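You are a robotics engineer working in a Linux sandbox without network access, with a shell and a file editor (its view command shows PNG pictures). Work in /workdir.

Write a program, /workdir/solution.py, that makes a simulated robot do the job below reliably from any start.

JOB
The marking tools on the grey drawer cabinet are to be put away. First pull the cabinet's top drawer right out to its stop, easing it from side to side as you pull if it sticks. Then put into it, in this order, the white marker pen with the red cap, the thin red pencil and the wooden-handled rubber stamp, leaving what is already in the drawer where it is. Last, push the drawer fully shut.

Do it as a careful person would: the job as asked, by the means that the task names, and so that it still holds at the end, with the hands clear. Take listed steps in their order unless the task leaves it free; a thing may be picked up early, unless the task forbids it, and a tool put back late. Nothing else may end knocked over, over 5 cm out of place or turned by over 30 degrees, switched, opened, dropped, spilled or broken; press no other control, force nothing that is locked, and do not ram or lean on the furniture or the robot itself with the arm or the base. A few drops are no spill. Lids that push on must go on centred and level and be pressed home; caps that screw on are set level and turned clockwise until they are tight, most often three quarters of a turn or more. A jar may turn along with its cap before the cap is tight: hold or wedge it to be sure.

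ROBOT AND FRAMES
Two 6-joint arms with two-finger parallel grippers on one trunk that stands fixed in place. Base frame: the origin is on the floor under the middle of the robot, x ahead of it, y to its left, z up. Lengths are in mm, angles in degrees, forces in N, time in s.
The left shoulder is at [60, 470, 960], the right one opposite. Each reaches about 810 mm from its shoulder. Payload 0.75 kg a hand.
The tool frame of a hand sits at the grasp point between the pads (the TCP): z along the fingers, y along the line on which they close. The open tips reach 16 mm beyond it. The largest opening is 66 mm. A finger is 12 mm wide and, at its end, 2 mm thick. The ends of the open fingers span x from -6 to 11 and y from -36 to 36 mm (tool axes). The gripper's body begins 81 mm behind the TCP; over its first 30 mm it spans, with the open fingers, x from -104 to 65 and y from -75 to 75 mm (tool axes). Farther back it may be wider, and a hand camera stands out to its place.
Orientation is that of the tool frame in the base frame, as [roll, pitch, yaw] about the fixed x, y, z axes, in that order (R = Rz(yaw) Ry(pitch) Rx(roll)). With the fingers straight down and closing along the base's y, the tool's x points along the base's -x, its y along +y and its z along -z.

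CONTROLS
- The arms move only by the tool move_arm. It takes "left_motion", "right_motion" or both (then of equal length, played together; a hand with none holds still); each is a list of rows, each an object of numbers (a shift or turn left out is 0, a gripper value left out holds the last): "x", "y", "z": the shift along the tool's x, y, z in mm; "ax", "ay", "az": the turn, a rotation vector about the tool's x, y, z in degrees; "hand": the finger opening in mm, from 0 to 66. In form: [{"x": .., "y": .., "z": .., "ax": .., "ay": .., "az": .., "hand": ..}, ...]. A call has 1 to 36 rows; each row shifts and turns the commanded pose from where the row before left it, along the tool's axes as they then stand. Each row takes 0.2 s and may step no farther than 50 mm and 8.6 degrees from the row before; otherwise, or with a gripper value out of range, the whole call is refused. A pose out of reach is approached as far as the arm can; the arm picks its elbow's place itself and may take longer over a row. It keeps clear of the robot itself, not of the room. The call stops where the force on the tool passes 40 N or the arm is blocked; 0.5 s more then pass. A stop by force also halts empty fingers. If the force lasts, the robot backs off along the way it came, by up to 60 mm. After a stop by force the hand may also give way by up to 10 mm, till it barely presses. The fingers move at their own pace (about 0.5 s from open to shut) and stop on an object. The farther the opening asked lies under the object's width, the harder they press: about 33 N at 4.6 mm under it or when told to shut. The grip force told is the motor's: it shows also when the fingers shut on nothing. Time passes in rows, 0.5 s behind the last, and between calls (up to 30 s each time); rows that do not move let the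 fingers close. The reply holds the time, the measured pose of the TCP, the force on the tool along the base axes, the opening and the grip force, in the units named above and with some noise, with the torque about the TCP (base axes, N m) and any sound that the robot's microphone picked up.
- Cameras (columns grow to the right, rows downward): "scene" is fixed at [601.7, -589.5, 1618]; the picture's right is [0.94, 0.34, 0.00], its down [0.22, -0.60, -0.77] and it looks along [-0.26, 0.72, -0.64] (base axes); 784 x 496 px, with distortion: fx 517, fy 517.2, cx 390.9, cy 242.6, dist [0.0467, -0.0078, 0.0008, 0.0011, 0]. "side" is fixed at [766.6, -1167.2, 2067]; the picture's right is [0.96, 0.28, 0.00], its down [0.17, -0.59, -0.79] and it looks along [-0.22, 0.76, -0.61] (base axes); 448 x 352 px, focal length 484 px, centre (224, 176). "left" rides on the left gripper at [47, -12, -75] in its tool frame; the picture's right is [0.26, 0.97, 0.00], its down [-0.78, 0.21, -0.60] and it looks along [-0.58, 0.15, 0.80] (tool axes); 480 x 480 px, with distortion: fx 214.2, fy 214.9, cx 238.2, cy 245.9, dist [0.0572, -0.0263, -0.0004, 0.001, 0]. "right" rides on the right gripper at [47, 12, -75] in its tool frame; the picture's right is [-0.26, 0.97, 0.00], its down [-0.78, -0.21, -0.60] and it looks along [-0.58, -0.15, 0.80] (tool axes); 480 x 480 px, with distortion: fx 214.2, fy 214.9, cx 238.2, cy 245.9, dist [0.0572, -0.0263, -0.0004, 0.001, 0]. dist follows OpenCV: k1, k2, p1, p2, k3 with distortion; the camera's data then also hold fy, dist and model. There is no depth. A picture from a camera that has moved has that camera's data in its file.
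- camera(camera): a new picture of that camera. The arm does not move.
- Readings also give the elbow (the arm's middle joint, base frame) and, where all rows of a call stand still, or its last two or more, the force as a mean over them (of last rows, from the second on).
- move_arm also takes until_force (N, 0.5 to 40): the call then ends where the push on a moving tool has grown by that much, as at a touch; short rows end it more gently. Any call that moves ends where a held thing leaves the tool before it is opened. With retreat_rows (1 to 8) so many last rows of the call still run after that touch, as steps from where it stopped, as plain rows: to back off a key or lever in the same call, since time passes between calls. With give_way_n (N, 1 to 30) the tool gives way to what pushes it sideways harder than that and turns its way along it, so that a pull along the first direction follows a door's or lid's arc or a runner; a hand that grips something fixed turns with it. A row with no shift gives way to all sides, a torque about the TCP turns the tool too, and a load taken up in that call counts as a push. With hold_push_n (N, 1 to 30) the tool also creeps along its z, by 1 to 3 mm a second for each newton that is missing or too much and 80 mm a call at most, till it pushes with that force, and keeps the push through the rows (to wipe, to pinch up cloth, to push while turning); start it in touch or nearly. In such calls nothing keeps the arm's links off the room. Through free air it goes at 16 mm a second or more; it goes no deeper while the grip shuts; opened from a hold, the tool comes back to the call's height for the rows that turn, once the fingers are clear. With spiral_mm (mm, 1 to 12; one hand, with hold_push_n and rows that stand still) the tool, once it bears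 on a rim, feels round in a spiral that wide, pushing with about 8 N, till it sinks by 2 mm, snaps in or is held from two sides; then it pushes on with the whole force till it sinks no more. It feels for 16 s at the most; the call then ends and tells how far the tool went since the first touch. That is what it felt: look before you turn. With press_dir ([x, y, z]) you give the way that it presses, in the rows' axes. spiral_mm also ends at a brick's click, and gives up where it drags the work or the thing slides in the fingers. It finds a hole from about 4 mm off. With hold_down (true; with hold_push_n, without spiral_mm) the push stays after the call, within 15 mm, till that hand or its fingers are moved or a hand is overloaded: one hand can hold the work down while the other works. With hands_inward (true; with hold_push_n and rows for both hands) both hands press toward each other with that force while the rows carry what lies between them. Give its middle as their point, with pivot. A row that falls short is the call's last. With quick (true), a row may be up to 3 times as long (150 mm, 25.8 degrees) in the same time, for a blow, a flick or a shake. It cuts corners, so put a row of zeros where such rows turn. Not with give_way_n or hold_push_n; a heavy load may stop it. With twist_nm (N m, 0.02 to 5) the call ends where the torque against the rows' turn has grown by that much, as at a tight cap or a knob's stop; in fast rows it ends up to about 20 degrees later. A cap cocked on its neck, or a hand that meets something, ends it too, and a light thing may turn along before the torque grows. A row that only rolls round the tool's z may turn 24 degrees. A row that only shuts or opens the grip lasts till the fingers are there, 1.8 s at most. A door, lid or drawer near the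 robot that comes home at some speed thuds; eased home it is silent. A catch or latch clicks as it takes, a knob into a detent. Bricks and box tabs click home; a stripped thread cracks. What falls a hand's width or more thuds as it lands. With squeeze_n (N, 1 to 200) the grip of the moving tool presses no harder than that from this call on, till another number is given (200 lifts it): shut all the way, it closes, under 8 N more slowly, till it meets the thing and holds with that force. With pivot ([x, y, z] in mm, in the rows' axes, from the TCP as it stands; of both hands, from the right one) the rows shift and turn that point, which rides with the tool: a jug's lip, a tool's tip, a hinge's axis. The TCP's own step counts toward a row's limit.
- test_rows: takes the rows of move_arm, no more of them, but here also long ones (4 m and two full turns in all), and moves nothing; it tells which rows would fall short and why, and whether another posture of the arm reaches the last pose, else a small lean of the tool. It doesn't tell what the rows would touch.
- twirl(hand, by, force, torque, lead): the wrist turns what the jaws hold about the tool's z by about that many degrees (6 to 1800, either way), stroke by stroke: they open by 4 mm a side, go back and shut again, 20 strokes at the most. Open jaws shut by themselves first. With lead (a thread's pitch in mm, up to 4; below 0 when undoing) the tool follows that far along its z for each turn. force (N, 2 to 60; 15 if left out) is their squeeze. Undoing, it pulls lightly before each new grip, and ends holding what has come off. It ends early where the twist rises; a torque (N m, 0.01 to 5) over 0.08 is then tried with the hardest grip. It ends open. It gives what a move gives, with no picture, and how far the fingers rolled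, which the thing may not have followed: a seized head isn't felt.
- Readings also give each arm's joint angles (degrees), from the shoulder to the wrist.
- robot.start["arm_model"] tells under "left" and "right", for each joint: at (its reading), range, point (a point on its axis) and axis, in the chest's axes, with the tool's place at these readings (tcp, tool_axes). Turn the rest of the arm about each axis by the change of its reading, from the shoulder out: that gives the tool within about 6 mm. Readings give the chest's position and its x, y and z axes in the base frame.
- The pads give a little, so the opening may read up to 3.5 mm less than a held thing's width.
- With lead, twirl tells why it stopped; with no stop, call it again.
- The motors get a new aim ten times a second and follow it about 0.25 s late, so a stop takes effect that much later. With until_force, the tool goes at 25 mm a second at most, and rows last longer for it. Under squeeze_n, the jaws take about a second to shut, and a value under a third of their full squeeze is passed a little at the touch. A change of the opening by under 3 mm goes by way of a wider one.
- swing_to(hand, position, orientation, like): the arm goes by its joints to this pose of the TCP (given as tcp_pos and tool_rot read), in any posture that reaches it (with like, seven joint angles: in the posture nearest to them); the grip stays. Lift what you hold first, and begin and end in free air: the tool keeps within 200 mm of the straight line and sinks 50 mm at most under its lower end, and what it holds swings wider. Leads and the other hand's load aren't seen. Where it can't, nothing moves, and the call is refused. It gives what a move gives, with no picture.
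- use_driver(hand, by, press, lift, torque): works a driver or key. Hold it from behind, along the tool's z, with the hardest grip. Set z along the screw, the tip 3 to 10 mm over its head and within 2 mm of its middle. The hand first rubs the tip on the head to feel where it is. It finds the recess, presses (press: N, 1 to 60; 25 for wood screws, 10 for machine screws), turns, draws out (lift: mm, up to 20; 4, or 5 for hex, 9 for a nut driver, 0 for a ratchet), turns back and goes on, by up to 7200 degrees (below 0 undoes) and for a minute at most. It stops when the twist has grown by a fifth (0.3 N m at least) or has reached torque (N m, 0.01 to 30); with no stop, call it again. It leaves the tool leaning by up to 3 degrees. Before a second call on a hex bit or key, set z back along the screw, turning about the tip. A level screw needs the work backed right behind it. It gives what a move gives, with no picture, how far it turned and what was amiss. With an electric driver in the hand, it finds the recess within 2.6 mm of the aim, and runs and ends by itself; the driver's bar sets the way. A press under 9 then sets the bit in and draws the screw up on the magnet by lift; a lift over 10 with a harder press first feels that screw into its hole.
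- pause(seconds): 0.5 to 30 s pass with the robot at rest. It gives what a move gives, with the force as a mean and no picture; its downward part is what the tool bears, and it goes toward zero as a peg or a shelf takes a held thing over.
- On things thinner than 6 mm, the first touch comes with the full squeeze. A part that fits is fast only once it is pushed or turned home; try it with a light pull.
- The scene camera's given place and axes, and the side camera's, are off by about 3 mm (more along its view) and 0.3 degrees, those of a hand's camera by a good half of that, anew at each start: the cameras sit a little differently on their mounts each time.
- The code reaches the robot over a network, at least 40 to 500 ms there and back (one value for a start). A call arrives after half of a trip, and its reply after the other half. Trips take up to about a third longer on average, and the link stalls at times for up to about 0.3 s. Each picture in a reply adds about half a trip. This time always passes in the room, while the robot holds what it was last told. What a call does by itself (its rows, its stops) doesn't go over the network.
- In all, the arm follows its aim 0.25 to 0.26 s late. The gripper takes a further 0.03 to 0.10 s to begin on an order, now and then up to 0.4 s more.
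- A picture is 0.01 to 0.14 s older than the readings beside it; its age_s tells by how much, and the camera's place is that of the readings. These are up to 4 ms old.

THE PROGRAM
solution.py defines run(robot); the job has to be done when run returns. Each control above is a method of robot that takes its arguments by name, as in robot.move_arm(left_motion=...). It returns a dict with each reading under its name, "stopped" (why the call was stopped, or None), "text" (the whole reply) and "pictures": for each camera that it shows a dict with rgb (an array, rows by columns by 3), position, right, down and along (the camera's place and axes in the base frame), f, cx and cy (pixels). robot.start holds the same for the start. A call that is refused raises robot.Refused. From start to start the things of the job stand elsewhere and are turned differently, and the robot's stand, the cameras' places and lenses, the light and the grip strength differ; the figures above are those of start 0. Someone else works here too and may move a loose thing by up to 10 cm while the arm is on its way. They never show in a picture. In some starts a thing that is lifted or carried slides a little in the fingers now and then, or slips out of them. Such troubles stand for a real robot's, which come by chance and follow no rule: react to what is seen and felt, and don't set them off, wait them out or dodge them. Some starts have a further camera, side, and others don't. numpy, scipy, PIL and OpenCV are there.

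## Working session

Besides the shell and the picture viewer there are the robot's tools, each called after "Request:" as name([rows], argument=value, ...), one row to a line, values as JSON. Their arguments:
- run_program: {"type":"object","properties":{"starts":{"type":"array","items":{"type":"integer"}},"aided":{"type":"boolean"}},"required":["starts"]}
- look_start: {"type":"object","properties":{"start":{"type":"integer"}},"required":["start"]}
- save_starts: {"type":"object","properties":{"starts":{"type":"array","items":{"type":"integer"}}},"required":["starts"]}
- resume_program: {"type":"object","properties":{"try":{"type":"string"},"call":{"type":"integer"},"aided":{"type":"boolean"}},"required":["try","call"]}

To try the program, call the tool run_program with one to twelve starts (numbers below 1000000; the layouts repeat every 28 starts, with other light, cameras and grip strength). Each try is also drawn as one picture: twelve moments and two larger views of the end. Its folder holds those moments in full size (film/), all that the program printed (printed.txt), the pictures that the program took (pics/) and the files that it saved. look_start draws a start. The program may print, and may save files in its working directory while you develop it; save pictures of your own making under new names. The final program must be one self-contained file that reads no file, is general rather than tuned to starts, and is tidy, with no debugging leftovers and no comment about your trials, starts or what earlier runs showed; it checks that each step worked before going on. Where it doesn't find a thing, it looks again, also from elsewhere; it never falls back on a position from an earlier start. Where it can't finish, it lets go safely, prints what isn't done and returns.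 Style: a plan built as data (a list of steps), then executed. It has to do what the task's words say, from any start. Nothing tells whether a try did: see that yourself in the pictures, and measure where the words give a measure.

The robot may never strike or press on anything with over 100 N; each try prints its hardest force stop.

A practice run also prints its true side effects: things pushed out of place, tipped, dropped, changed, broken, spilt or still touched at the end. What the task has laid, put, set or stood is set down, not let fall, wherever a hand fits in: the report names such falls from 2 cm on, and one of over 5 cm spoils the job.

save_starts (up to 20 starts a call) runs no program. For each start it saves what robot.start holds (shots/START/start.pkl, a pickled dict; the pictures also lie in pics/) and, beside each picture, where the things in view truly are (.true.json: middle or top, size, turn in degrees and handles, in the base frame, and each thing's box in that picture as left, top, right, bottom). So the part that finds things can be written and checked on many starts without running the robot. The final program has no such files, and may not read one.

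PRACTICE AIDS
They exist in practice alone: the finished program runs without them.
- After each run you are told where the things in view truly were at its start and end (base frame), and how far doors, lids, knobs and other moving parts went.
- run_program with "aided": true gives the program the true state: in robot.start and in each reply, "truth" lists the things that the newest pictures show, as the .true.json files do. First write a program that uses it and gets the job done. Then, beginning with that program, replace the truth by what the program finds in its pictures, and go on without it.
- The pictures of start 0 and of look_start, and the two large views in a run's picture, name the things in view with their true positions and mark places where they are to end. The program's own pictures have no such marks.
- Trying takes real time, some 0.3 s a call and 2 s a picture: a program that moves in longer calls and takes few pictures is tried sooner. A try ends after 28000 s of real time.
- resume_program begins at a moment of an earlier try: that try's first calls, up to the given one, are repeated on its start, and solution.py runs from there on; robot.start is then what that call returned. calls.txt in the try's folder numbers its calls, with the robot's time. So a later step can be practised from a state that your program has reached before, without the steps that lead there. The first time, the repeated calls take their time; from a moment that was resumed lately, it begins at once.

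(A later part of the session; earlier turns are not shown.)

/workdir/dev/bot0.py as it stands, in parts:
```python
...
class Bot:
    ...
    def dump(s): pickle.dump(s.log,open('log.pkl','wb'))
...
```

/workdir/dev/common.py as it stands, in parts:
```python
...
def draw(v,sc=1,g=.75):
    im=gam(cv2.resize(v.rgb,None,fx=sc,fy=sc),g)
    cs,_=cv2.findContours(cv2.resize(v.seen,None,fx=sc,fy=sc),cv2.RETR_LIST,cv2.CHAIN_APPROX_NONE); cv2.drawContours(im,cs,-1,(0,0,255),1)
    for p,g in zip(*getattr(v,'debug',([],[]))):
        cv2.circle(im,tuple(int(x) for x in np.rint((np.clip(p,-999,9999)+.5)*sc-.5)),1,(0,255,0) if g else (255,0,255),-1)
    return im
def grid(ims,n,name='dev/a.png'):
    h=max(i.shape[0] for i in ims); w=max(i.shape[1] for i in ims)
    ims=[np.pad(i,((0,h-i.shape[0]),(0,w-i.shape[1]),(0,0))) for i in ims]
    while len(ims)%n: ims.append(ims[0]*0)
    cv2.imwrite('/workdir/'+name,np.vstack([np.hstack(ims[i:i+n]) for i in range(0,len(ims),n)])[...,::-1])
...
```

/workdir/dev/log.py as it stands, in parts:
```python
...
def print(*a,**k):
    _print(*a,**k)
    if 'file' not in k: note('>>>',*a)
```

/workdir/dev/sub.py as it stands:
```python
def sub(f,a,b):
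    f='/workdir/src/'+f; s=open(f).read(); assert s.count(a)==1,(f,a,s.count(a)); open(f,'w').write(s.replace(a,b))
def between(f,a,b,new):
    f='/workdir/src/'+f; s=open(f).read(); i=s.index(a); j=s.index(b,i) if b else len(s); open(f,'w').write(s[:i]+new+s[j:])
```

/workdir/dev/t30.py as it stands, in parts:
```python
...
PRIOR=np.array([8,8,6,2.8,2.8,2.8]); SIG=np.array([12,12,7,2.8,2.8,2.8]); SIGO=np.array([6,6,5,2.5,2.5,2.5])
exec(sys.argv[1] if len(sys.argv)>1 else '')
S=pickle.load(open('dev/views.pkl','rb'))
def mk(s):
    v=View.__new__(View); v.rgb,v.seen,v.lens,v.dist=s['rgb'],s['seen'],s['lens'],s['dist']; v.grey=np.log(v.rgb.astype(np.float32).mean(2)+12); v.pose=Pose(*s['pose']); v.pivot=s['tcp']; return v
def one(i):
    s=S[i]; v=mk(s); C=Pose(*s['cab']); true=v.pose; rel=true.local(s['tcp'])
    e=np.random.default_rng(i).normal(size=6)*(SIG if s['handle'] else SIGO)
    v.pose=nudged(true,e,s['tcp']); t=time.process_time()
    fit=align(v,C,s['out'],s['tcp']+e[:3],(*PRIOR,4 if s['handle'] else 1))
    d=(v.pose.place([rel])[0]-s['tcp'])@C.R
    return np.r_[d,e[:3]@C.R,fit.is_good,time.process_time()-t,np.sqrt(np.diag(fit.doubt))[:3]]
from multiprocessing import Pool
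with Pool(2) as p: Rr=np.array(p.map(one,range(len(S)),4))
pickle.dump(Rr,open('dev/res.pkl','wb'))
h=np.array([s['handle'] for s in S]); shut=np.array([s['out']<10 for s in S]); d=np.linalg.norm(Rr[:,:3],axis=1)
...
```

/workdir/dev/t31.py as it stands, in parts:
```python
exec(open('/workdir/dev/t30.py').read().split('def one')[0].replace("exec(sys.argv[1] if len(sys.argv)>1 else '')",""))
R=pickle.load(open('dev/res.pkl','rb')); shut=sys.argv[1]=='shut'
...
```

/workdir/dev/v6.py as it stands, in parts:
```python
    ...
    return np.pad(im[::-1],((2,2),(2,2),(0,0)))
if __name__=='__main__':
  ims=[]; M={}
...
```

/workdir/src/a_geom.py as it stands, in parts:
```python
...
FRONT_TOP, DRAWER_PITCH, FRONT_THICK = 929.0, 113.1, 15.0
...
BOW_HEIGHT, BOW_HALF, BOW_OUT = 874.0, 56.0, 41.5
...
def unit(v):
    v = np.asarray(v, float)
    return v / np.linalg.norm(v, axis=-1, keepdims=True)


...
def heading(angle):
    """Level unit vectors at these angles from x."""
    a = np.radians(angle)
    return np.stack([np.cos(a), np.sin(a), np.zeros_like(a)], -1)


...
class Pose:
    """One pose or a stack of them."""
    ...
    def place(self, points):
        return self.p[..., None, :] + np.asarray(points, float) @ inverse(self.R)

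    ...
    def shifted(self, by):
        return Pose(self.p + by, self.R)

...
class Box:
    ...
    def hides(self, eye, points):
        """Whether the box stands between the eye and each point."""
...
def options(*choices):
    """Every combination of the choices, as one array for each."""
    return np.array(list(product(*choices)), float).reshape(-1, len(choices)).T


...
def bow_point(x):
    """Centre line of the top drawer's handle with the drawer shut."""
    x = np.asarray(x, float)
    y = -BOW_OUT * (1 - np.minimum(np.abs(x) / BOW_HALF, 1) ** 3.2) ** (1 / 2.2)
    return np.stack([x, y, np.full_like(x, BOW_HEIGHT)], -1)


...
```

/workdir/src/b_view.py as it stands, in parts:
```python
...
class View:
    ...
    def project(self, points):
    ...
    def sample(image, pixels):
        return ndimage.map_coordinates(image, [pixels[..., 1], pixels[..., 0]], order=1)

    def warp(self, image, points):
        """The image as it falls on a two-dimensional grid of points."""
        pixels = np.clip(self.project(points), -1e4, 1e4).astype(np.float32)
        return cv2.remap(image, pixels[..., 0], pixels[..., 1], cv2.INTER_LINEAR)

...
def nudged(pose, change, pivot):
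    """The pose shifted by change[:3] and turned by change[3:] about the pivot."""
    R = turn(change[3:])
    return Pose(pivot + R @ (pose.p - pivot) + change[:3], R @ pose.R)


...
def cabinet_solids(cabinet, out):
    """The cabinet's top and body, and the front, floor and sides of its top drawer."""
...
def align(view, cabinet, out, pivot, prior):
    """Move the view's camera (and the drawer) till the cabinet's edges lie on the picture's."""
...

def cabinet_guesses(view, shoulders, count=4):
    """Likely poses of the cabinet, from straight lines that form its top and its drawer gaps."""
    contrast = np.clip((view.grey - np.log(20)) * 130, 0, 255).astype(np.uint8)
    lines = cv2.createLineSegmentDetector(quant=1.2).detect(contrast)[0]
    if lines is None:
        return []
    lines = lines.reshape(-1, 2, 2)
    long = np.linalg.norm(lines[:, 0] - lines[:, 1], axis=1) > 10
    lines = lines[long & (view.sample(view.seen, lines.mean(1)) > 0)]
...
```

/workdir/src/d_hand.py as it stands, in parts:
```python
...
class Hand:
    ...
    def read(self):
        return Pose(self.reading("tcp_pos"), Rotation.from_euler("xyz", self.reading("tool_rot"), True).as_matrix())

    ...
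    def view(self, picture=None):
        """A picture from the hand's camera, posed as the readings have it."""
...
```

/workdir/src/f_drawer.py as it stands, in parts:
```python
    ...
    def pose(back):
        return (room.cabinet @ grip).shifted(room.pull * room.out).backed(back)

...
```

View /workdir/dev/a.png

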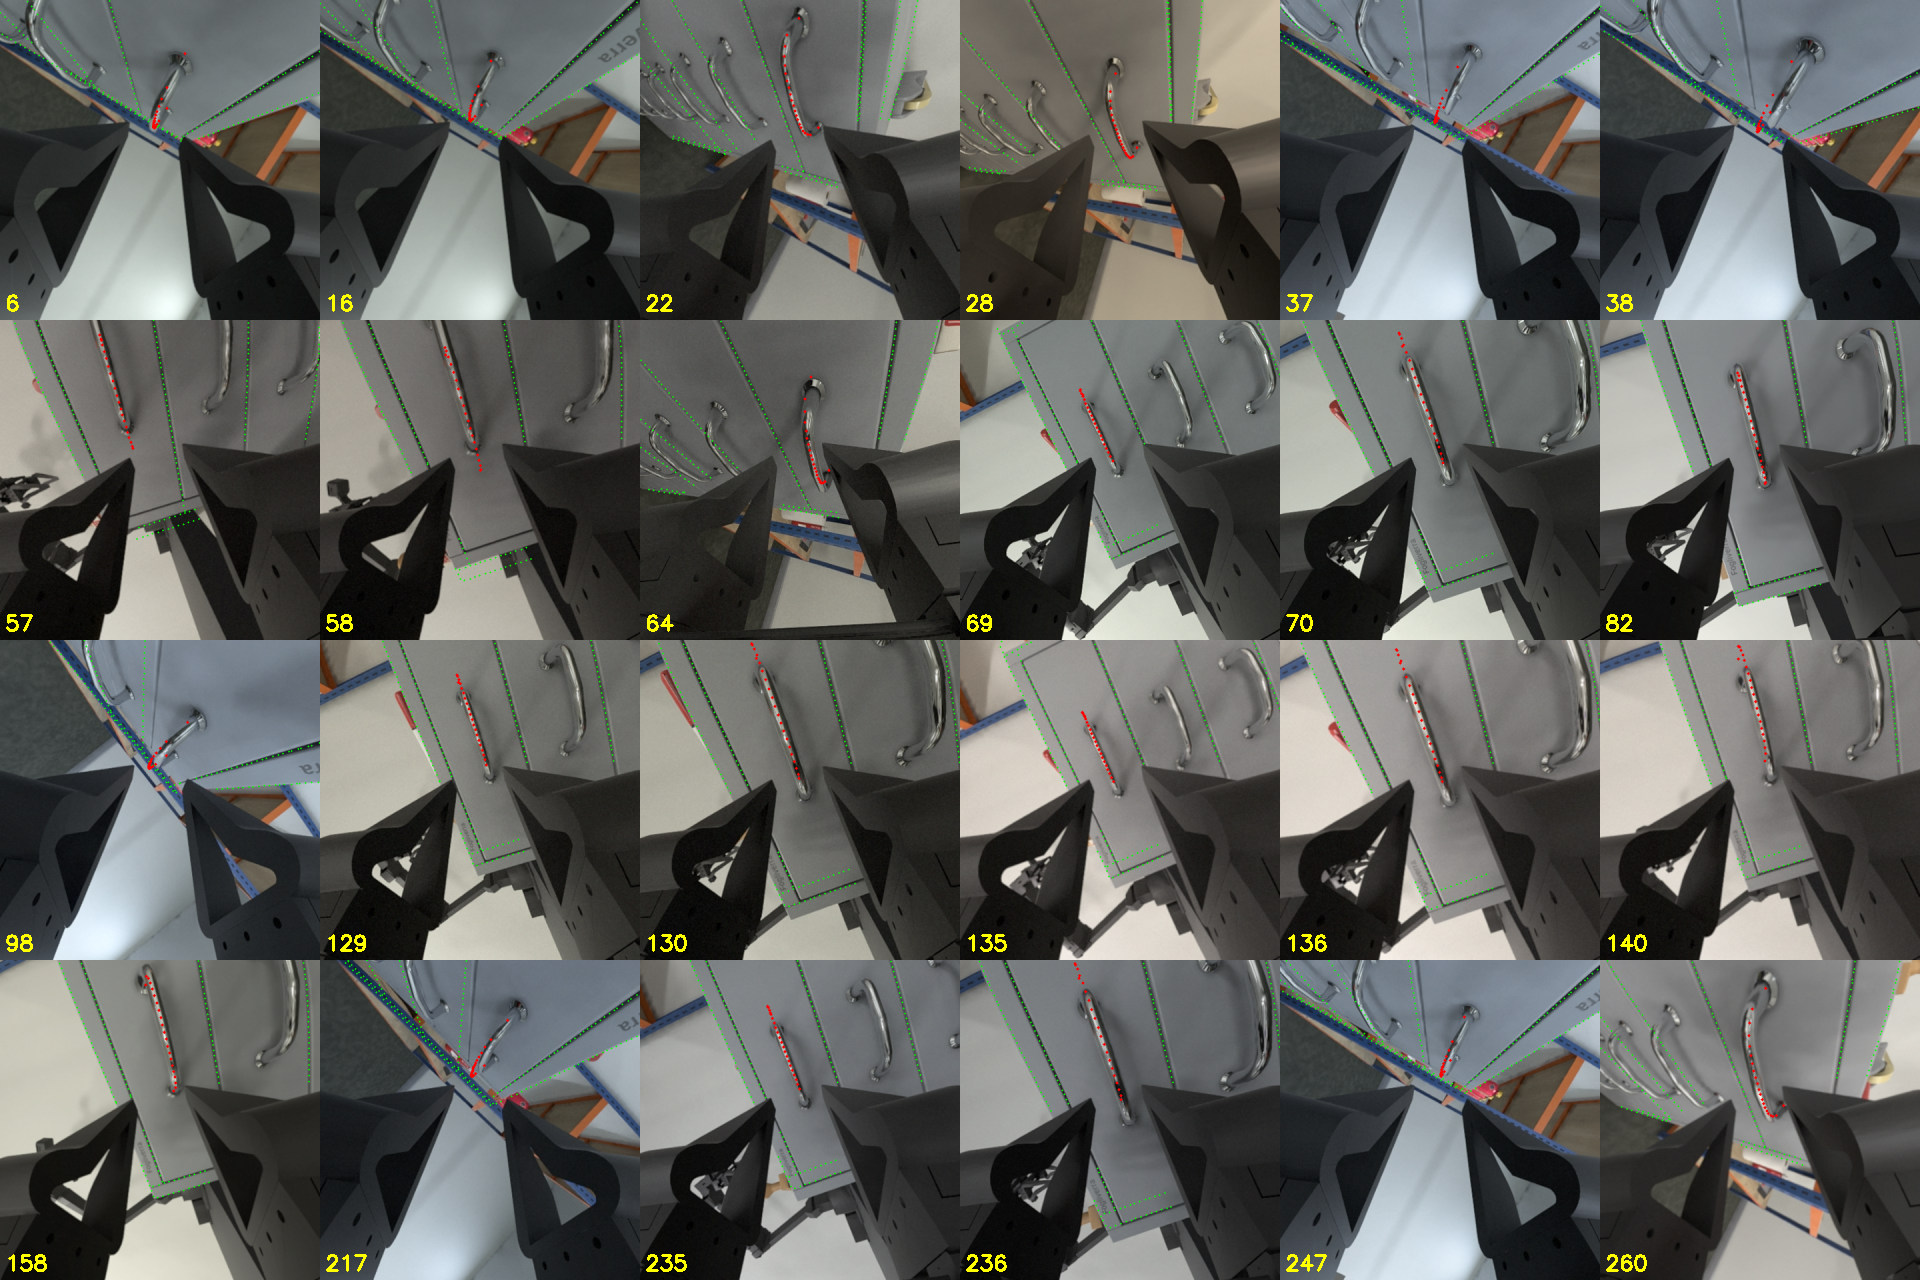

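```bash
cd /workdir && cat > dev/t32.py <<'E'
exec(open('/workdir/dev/t30.py').read().split('def one')[0].replace("exec(sys.argv[1] if len(sys.argv)>1 else '')",""))
R=pickle.load(open('dev/res.pkl','rb')); ims=[]
ok=[i for i,(s,r) in enumerate(zip(S,R)) if s['handle'] and s['out']<1 and np.linalg.norm(r[:3])<1 and s['sd'][0]<1.6]
print(len(ok))
for i in ok[::max(len(ok)//8,1)][:8]:
    s=S[i]; v=mk(s); C=Pose(*s['cab'])
    for k in (0,1):
      for sx in (-1,1):
        x,z=np.meshgrid(np.arange(-20,20,.2)+56*sx,-np.arange(-20,20,.2)+BOW_HEIGHT-k*DRAWER_PITCH)
        im=gam(v.warp(v.rgb,C.place(np.dstack([x,0*x-.5,z]))),.8)
        cv2.circle(im,(100,100),45,(0,255,0),1); cv2.circle(im,(100,100),1,(255,0,0),-1); ims.append(im)
grid(ims,8)
E
python dev/t32.py
```

```text
35
```

View /workdir/dev/a.png

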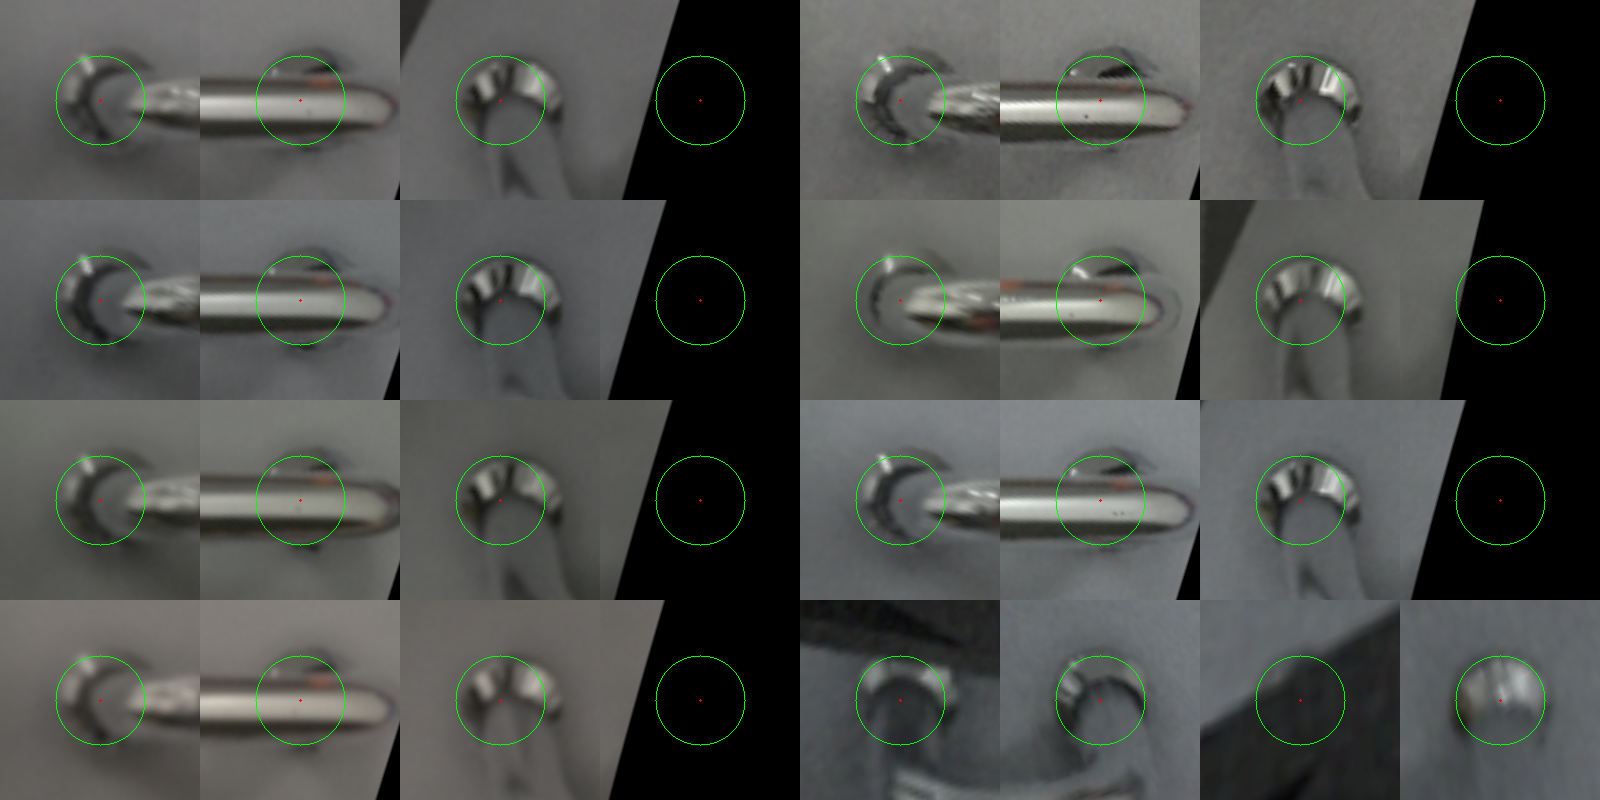

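```bash
cd /workdir && cat > dev/t33.py <<'E'
exec(open('/workdir/dev/t30.py').read().split('def one')[0].replace("exec(sys.argv[1] if len(sys.argv)>1 else '')",""))
def hscore(v,C,out,shifts):
    g=v.grey; d=np.abs(cv2.GaussianBlur(g,(0,0),.7)-cv2.GaussianBlur(g,(0,0),2.0)); grain=np.median(d[v.seen>0])
    d=cv2.GaussianBlur(d,(0,0),1.0); rough=d**2/(d**2+(4*grain)**2)
    ring=heading(np.arange(0,360,30))[:,[0,2,1]]
    P=[];W=[]
    for k in range(4):
        o=[0,-out*(k==0),-k*DRAWER_PITCH]
        for s in (-1,1):
            c=np.array([s*55,-2,BOW_HEIGHT])+o
            P+=[c+7*ring,c+15*ring]; W+=[np.ones(12),-np.ones(12)]
    P=np.vstack(P); W=np.concatenate(W)
    vis=np.ones(len(P),bool)
    for b in cabinet_solids(C,out): vis&=~b.hides(v.pose.p,C.place(P))
    px=v.project(C.place(P[vis])[None]-shifts[:,None,None]*C.R[:,0])
    m=v.sample(v.seen,px)>0; r=v.sample(rough.astype(np.float32),px)
    a=(m*(W[vis]>0)); b=(m*(W[vis]<0))
    return ((r*a).sum(1)/(a.sum(1)+6)-(r*b).sum(1)/(b.sum(1)+6))
if __name__=='__main__':
    sh=np.arange(-40,41.); ims=[]; G={}
    for i,s in enumerate(S):
        if not s['handle']: continue
        v=mk(s); C=Pose(*s['cab']); sc=hscore(v,C,s['out'],sh); k=np.argmax(sc); second=sc[np.abs(sh-sh[k])>9].max()
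        G[i]=(sh[k],sc[k],second)
    A=np.array(list(G.values())); idx=np.array(list(G)); shut=np.array([S[i]['out']<10 for i in idx])
    for nm,m in (('shut',shut),('open',~shut)):
        print(nm,m.sum(),'hist',np.histogram(A[m,0],[-41,-28,-16,-8,-4,0,4,8,16,28,41])[0],'peak',np.percentile(A[m,1],[10,50,90])*100,'margin',np.percentile(A[m,1]-A[m,2],[10,50,90])*100)
    pickle.dump(G,open('dev/hs.pkl','wb'))
    for i in [i for i in idx if abs(G[i][0])>6 and (S[i]['out']<10)==(sys.argv[1]=='shut')][:40]:
        s=S[i]; v=mk(s); C=Pose(*s['cab']); im=gam(v.rgb,.8); ring=heading(np.arange(0,360,30))[:,[0,2,1]]
        for k in range(3):
          for sx in (-1,1):
            for d,col in ((0,(255,0,0)),(G[i][0],(0,255,0))):
                for p in v.project(C.place(np.array([sx*55-d,-2-s['out']*(k==0),BOW_HEIGHT-k*DRAWER_PITCH])+10*ring)): cv2.circle(im,tuple(int(x) for x in np.rint(np.clip(p,-999,999))),1,col,-1)
        im=cv2.resize(im[:300],(384,240),interpolation=cv2.INTER_AREA); cv2.putText(im,'%d %d %.2f %.2f'%(i,*G[i]),(5,230),0,.6,(255,255,0),2); ims.append(im)
    grid(ims,5)
E
python dev/t33.py shut
```

```text
shut 126 hist [ 1  1  3  5 51 50  3  3  9  0] peak [34.5 51.3 56.8] margin [16.  29.3 36.3]
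open 154 hist [ 0  0  0  7 74 47 19  5  1  1] peak [32.7 38.2 45.6] margin [ 7.7 20.3 33. ]
```

View /workdir/dev/a.png

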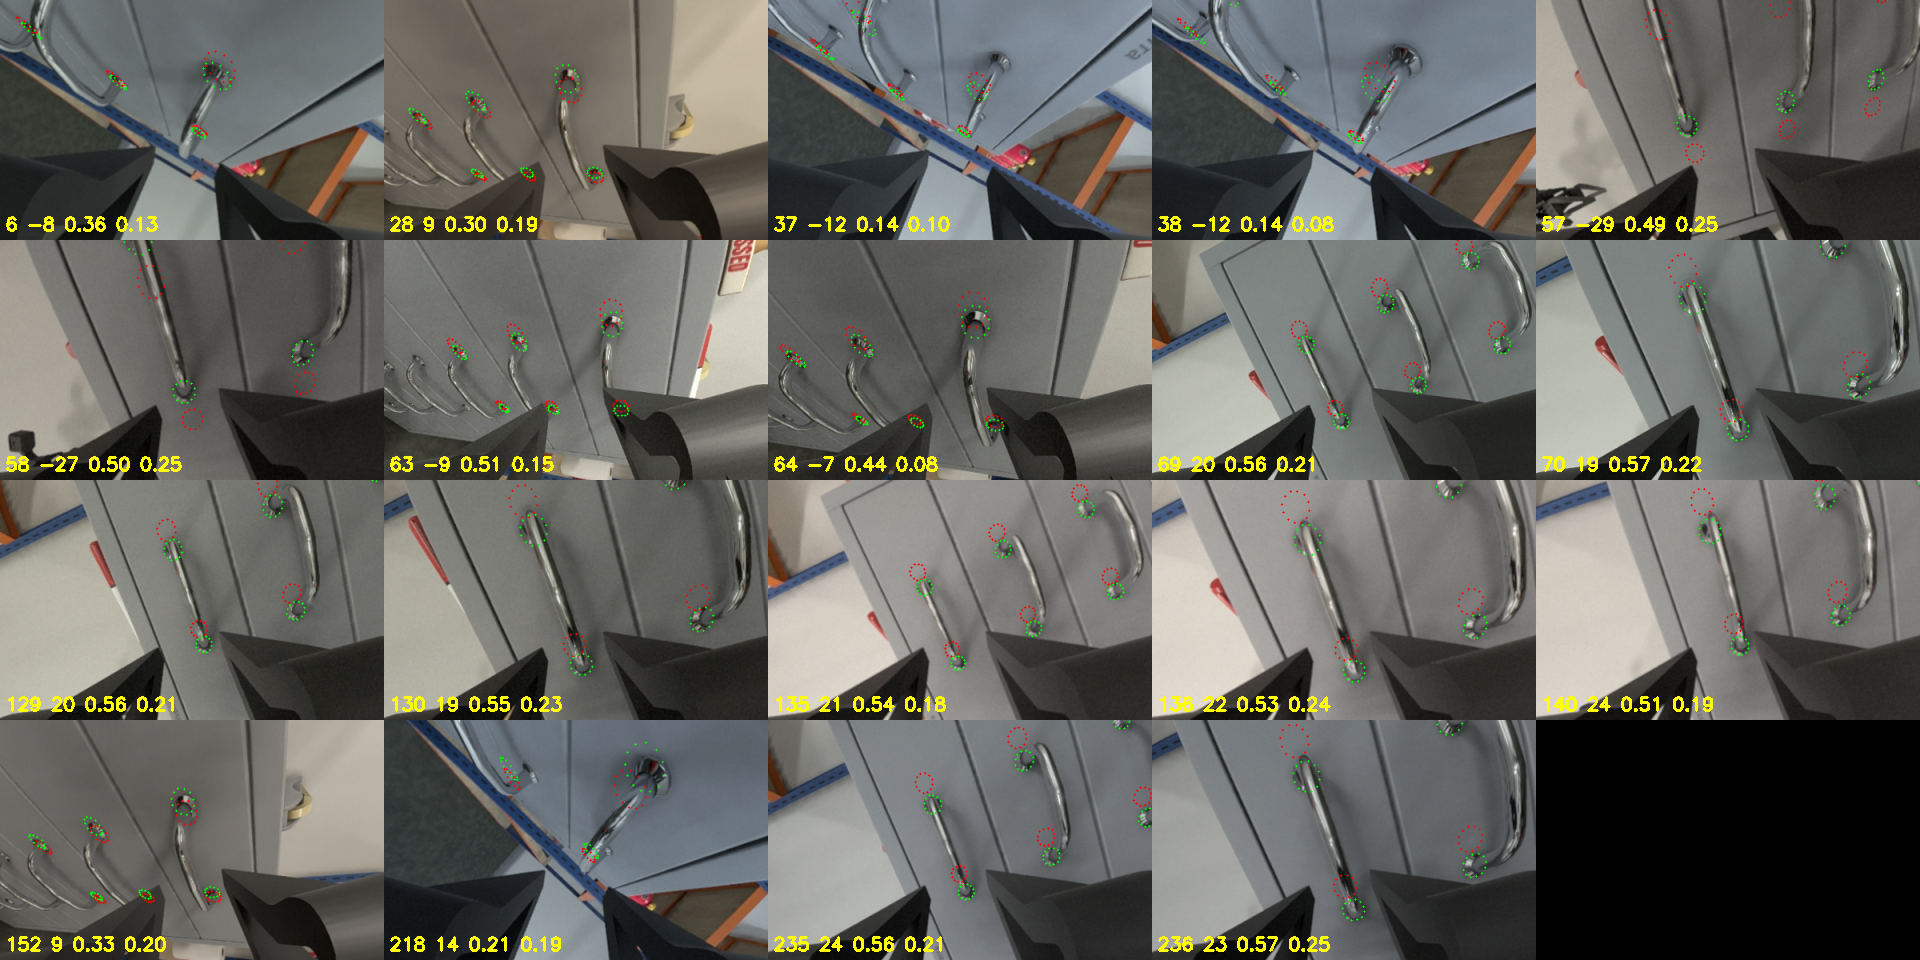

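```bash
cd /workdir && python dev/t33.py open
```

```text
shut 126 hist [ 1  1  3  5 51 50  3  3  9  0] peak [34.5 51.3 56.8] margin [16.  29.3 36.3]
open 154 hist [ 0  0  0  7 74 47 19  5  1  1] peak [32.7 38.2 45.6] margin [ 7.7 20.3 33. ]
```

View /workdir/dev/a.png

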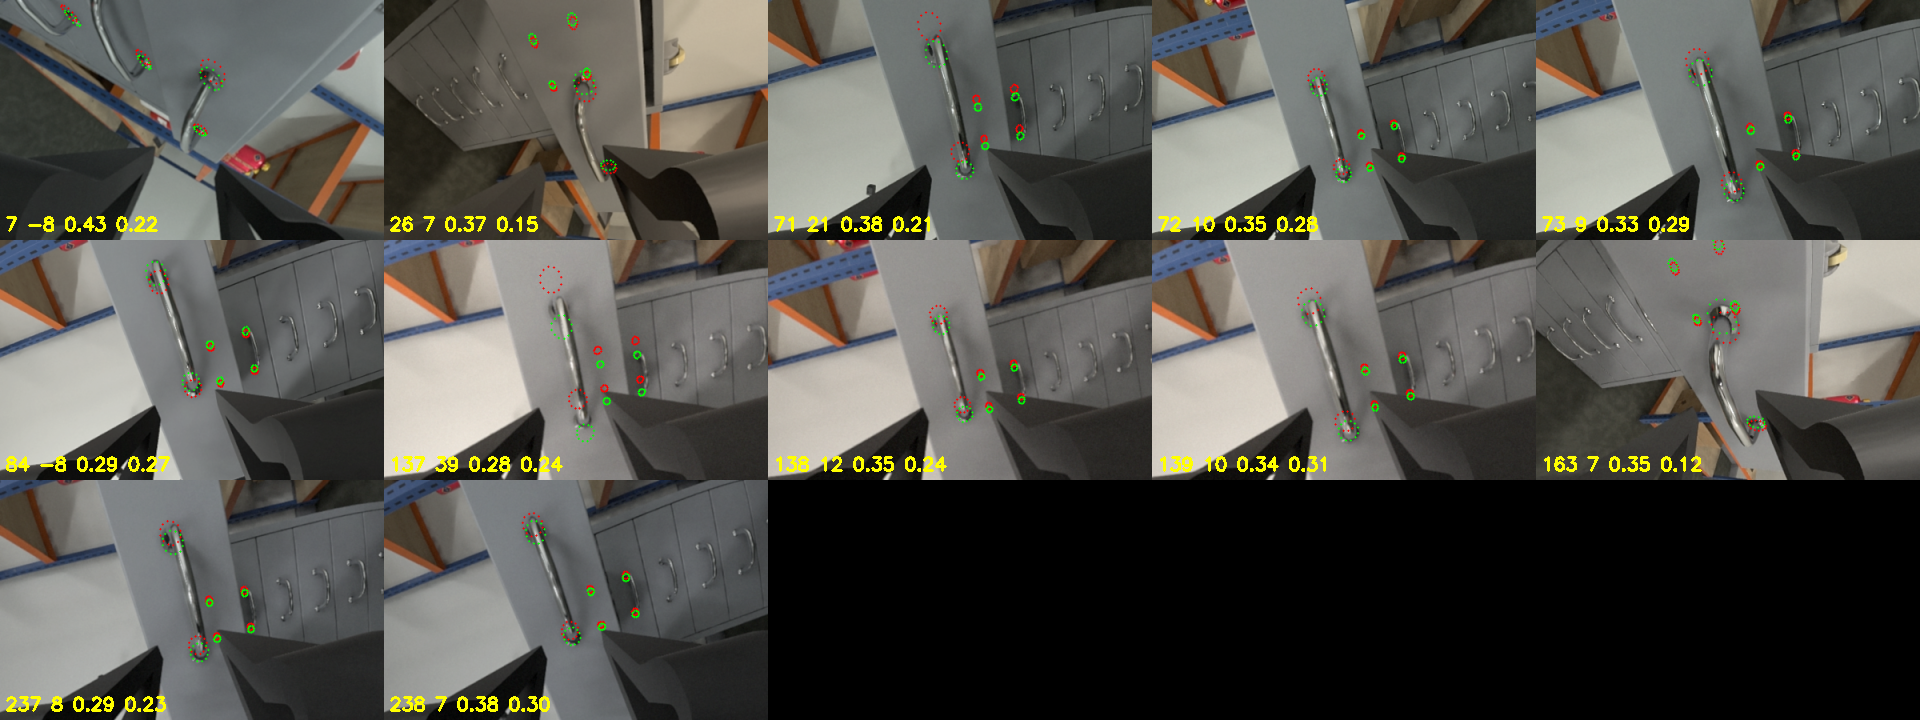

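```bash
cd /workdir && python - <<'E' || exit 1
exec(open('dev/sub.py').read())
sub('b_view.py','''def cabinet_guesses(view''','''def handle_offset(view, cabinet, out):
    """How far along the cabinet's front the camera is from where the view has it; 0 if that doesn't show clearly.
    The level edges don't tell this, but the handles' shiny feet stand out from the plain fronts round them."""
    detail = np.abs(cv2.GaussianBlur(view.grey, (0, 0), 0.7) - cv2.GaussianBlur(view.grey, (0, 0), 2))
    rough = cv2.GaussianBlur(detail, (0, 0), 1) ** 2
    rough /= rough + (4 * np.median(detail[view.seen > 0]) + 1e-3) ** 2
    drawer, side, radius, angle = options(range(4), (-1, 1), (7, 15), range(0, 360, 30))
    moves = np.column_stack([0 * drawer, -out * (drawer == 0), -drawer * DRAWER_PITCH])
    feet = bow_point(side * BOW_HALF) + np.outer(side, [-1, 0, 0]) + [0, -2, 0]
    points = cabinet.place(feet + moves + radius[:, None] * heading(angle)[:, [0, 2, 1]])
    bows = cabinet.place(bow_point(BOW_HALF * np.sin(np.linspace(-1.55, 1.55, 60))) + moves[:, None]) - view.pose.p
    free = np.linalg.norm(np.cross(bows, unit(points - view.pose.p)[:, None]), axis=-1).min(1) > 7
    used = (free | (radius < 10)) & ~np.any([solid.hides(view.pose.p, points) for solid in cabinet_solids(cabinet, out)], 0)
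    shifts = np.arange(-40.0, 41)
    pixels = view.project(points - shifts[:, None, None] * cabinet.R[:, 0])
    seen, values = view.sample(view.seen, pixels) * used, view.sample(rough, pixels)
    on, off = ((values * seen * ring).sum(1) / ((seen * ring).sum(1) + 6) for ring in (radius < 10, radius > 10))
    score = on - off
    best = shifts[np.argmax(score)]
    view.debug2 = (best, score.max(), score[np.abs(shifts - best) > 9].max())  #DEV
    return best if score.max() > max(score[np.abs(shifts - best) > 9].max() + 0.1, 0.28) else 0.0


def cabinet_guesses(view''')
E
cat > dev/t34.py <<'E'
exec(open('/workdir/dev/t30.py').read().split('def one')[0].replace("exec(sys.argv[1] if len(sys.argv)>1 else '')",""))
G0=pickle.load(open('dev/hs.pkl','rb')); G={}
t=time.time()
for i,s in enumerate(S):
    if s['handle']: v=mk(s); handle_offset(v,Pose(*s['cab']),s['out']); G[i]=v.debug2
print((time.time()-t)/len(G))
A=np.array(list(G.values())); B=np.array(list(G0.values())); idx=np.array(list(G)); shut=np.array([S[i]['out']<10 for i in idx])
for nm,m in (('shut',shut),('open',~shut)):
    print(nm,m.sum(),'hist',np.histogram(A[m,0],[-41,-28,-16,-8,-4,0,4,8,16,28,41])[0],'peak',np.percentile(A[m,1],[10,50,90])*100,'margin',np.percentile(A[m,1]-A[m,2],[10,50,90])*100,'clear',((A[m,1]-A[m,2]>.1)&(A[m,1]>.28)).sum())
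for i,a,b in zip(idx,A,B):
    if abs(a[0]-b[0])>3 or (abs(a[0])>6 and S[i]['out']>10): print(i,round(S[i]['out']),a*[1,100,100],b*[1,100,100])
pickle.dump(G,open('dev/hs2.pkl','wb'))
E
python dev/t34.py
```

```text
0.02503190210887364
shut 126 hist [ 1  1  3  5 56 46  3  2  9  0] peak [43.8 63.8 68.7] margin [19.7 33.  38.8] clear 120
open 154 hist [ 0  0  0  4 71 58 14  5  1  1] peak [41.7 47.6 55.7] margin [10.6 22.4 35. ] clear 140
7 41 [-7.  57.9 33. ] [-8.  42.6 22.1]
26 366 [ 7.  42.5 18.5] [ 7.  37.2 14.9]
71 361 [21.  48.4 30.8] [21.  38.2 21.3]
72 362 [11.  43.6 34.8] [10.  34.8 27.7]
73 361 [11.  42.9 39.4] [ 9.  33.4 28.7]
120 363 [ 0.  41.  28.4] [-4.  31.8 25.3]
121 363 [ 0.  42.6 29.3] [-4.  32.8 23.9]
137 358 [39.  39.1 33. ] [39.  28.  24.5]
138 362 [12.  45.  31.8] [12.  34.8 24. ]
139 360 [13.  42.3 38.6] [10.  33.6 30.8]
148 0 [-3.  67.3 37.9] [ 1.  50.4 29.6]
152 2 [ 3.  41.2 26.6] [ 9.  32.8 20.1]
237 362 [ 8.  37.1 27.7] [ 8.  29.1 23.1]
238 365 [ 7.  46.5 35.2] [ 7.  37.7 30.4]
```

```bash
cd /workdir && python - <<'E'
s=open('dev/t30.py').read()
s=s.replace("exec(sys.argv[1] if","FEET=True\nexec(sys.argv[1] if")
s=s.replace("def mk(s):","""G=pickle.load(open('dev/hs2.pkl','rb'))
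def fix(i,s):
    if not s['handle']: return s
    b,p,q=G[i]
    if p<max(q+.1,.28): return None
    d=b*s['cab'][1][:,0]; return dict(s,pose=(s['pose'][0]+d,s['pose'][1]),tcp=s['tcp']+d)
S=[x for x in (fix(i,s) for i,s in enumerate(S)) if x]
def mk(s):""")
s=s.replace("    d=(v.pose.place","    if FEET and s['handle'] and fit.is_good: v.pose=v.pose.shifted(C.R[:,0]*handle_offset(v,C,s['out']+fit.change[6]*(s['out']>10)))\n    d=(v.pose.place")
open('dev/t35.py','w').write(s)
E
for v in "NB=0;FEET=False" "NB=0" "NB=0;PRIOR[:3]=12,12,8" "NB=3;NU=3;PRIOR[:3]=12,12,8" "NB=3;NU=3;PRIOR[:3]=12,12,8;FEET=False"; do echo "$v"; python dev/t35.py "$v"; done
```

```text
NB=0;FEET=False
handle shut 120 med 1.7 >5: 29 >10: 20 >15: 16 notgood 2 t 0.42
handle open 140 med 4.0 >5: 58 >10: 28 >15: 14 notgood 1 t 0.52
other 140 med 3.1 >5: 46 >10: 21 >15: 2 notgood 3 t 0.46
NB=0
handle shut 120 med 0.7 >5: 13 >10: 9 >15: 7 notgood 2 t 0.36
handle open 140 med 2.4 >5: 33 >10: 16 >15: 10 notgood 1 t 0.44
other 140 med 3.1 >5: 46 >10: 21 >15: 2 notgood 3 t 0.35
NB=0;PRIOR[:3]=12,12,8
handle shut 120 med 0.6 >5: 11 >10: 6 >15: 4 notgood 2 t 0.26
handle open 140 med 1.6 >5: 21 >10: 7 >15: 7 notgood 2 t 0.31
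other 140 med 3.4 >5: 54 >10: 26 >15: 6 notgood 4 t 0.27
NB=3;NU=3;PRIOR[:3]=12,12,8
handle shut 120 med 0.6 >5: 12 >10: 6 >15: 6 notgood 0 t 0.28
handle open 140 med 1.6 >5: 22 >10: 8 >15: 7 notgood 1 t 0.33
other 140 med 3.4 >5: 56 >10: 29 >15: 8 notgood 4 t 0.29
NB=3;NU=3;PRIOR[:3]=12,12,8;FEET=False
handle shut 120 med 1.3 >5: 15 >10: 10 >15: 8 notgood 0 t 0.27
handle open 140 med 3.4 >5: 43 >10: 11 >15: 7 notgood 1 t 0.35
other 140 med 3.4 >5: 56 >10: 29 >15: 8 notgood 4 t 0.29
```

```bash
cd /workdir && python - <<'E' || exit 1
exec(open('dev/sub.py').read())
old=open('dev/src_bak4/b_view.py').read(); new=open('src/b_view.py').read()
h=new[new.index('def handle_offset'):new.index('def cabinet_guesses')]
open('src/b_view.py','w').write(old.replace('def cabinet_guesses(view',h+'def cabinet_guesses(view'))
E
python dev/t35.py "PRIOR[:3]=12,12,8"; cat > dev/t36.py <<'E'
exec(open('/workdir/dev/t35.py').read().split('from multiprocessing')[0])
R=pickle.load(open('dev/res.pkl','rb')); ims=[]
for i,(s,r) in enumerate(zip(S,R)):
    if s['handle'] and np.linalg.norm(r[:3])>8:
        v=mk(s); C=Pose(*s['cab']); e=np.random.default_rng(i).normal(size=6)*SIG; v.pose=nudged(v.pose,e,s['tcp'])
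        fit=align(v,C,s['out'],s['tcp']+e[:3],(*PRIOR,4)); out=s['out']+fit.change[6]*(s['out']>10); handle_offset(v,C,out)
        print(i,s['run'],s['tag'],s['side'],round(s['out']),'d',r[:3],'e',r[3:6],e[3:],'sd',r[8:],fit.matched,round(fit.share,2),s['n'],np.array(v.debug2)*[1,100,100],round(fit.change[6],1))
        im=draw(v,1,.8)
        for p in v.project(C.place(bow_point(np.linspace(-56,56,21))-[0,out,0])): cv2.circle(im,tuple(int(x) for x in np.rint(np.clip(p,-999,999))),2,(255,0,0),-1)
        im=cv2.resize(im,(380,380),interpolation=cv2.INTER_AREA); cv2.putText(im,str(i),(5,370),0,.7,(255,255,0),2); ims.append(im)
grid(ims[:20],5)
E
python dev/t36.py "PRIOR[:3]=12,12,8"
```

```text
handle shut 120 med 0.6 >5: 11 >10: 6 >15: 4 notgood 2 t 0.24
handle open 140 med 1.6 >5: 21 >10: 7 >15: 7 notgood 2 t 0.3
other 140 med 3.4 >5: 54 >10: 26 >15: 6 notgood 4 t 0.26
6 014_start37 look5 l 0 d [ 14.3  22.  -21.1] e [ 12.6  21.3 -17.9] [-0.4  2.8  3.8] sd [11.6  0.4  0.7] 82 0.5 97 [-17.   10.3   7.1] 0.0
14 014_start37 look35 l 0 d [ 6.5 -8.4  3.7] e [  8.3 -11.8 -11. ] [-8.2 -1.   3.5] sd [11.4  1.1  0.6] 73 0.26 116 [-4.  36.  27.1] 0.0
26 014_start5 look26 r 3 d [-33.3 -36.2   7.1] e [-23.  -36.3   8.1] [ 4.4  3.7 -1.2] sd [6.5 2.1 1.3] 124 0.48 134 [31.  25.7  9.9] -6.2
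35 014_start9 look5 l 39 d [-13.   17.5   7.1] e [-13.7   9.2   8.1] [2.1 4.1 0. ] sd [8.  1.1 0.5] 76 0.29 93 [32.   7.  -2.5] 2.7
64 015_start14 look26 r 0 d [-3.  -6.6 -5.2] e [ -6.3  -2.2 -10.1] [1.8 3.8 3.5] sd [4.8 0.5 0.3] 151 0.59 180 [ 1.  34.7 10.5] 0.0
80 015_start9 look3 l 0 d [  3.5 -11.   -5.5] e [11.6 -4.9 -4.1] [-3.4 -3.3  7.1] sd [6.5 2.8 1.4] 89 0.33 101 [-10.   39.9  26.7] 0.0
82 015_start9 look5 l 38 d [-1.9 21.4  7.9] e [20.7 12.4  7.8] [-2.7 -1.7 -2.1] sd [5.3 1.2 0.6] 114 0.48 104 [-24.   35.1  24.7] -2.1
85 015_start9 look8 r 363 d [ 9.3 -1.4  0. ] e [ 15.6 -13.3  -6.5] [-2.6 -0.3  1.1] sd [6.2 2.  0.3] 145 0.76 133 [-3.  43.4 22.4] -0.5
117 016_start49 look5 r 367 d [-1.  30.9 -9.1] e [ 0.  10.9 -9.5] [ 4.3 -0.7 -1.4] sd [8.9 2.7 0.3] 78 0.41 170 [ 9.  13.9 13.5] -0.2
136 017_start250017 look27 r 2 d [ -0.9 -41.1   7.2] e [  0.5 -19.    9.8] [ 4.4  2.4 -0.4] sd [8.7 0.5 0.3] 141 0.56 151 [-4.  23.9  8.3] 0.0
140 017_start51 look25 r 367 d [-10.8  26.5 -12. ] e [-14.2  21.6  -8.3] [ 6.9 -4.7  1.2] sd [8.3 3.1 0.5] 80 0.4 200 [11.  19.2 17.5] 0.7
197 019_start0 look6 r 370 d [-1.5 -4.2  6.7] e [4.5 4.4 4.5] [-3.4  1.9 -0.2] sd [6.9 2.9 0.3] 124 0.58 104 [-7.  47.5 26.4] -2.5
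231 021_start9 look7 r 38 d [ 0.7 33.6  0.5] e [-4.4 35.7  1. ] [ 1.6 -1.1 -2.3] sd [7.6 1.4 0.2] 109 0.42 143 [-4.  13.5  9.2] 6.1
233 021_start9 look40 r 366 d [ 9.8 -0.8  0. ] e [16.9 15.6 10. ] [ 3.9 -1.   2.8] sd [6.9 2.1 0.3] 146 0.81 148 [-1.  42.7 19.3] 0.1
236 021_start9 look43 l 51 d [ 6.2 23.3 -4.1] e [ 7.7 19.2  2.1] [ 6.  -0.8 -3.9] sd [8.6 2.  1.5] 55 0.22 144 [-31.   35.4  30.6] -1.6
237 021_start9 look44 l 51 d [-17.9  14.8   8.7] e [-13.6   5.8   8.3] [-0.9  3.9 -2.4] sd [7.4 1.2 0.7] 64 0.35 92 [-16.   32.4  23.4] 3.0
238 021_start9 look45 l 0 d [  3.7 -20.   13.9] e [  8.9 -26.9   7.2] [ 3.3 -4.5 -1.3] sd [8.2 3.7 1.8] 69 0.28 71 [-37.   12.8   1.1] 0.0
247 022_start18 look11 r 0 d [1.2 6.6 6.2] e [ -0.9 -10.7  13.1] [-2.7  2.9  1.6] sd [3.9 0.4 0.3] 146 0.48 141 [-6.  39.1 13.8] 0.0
```

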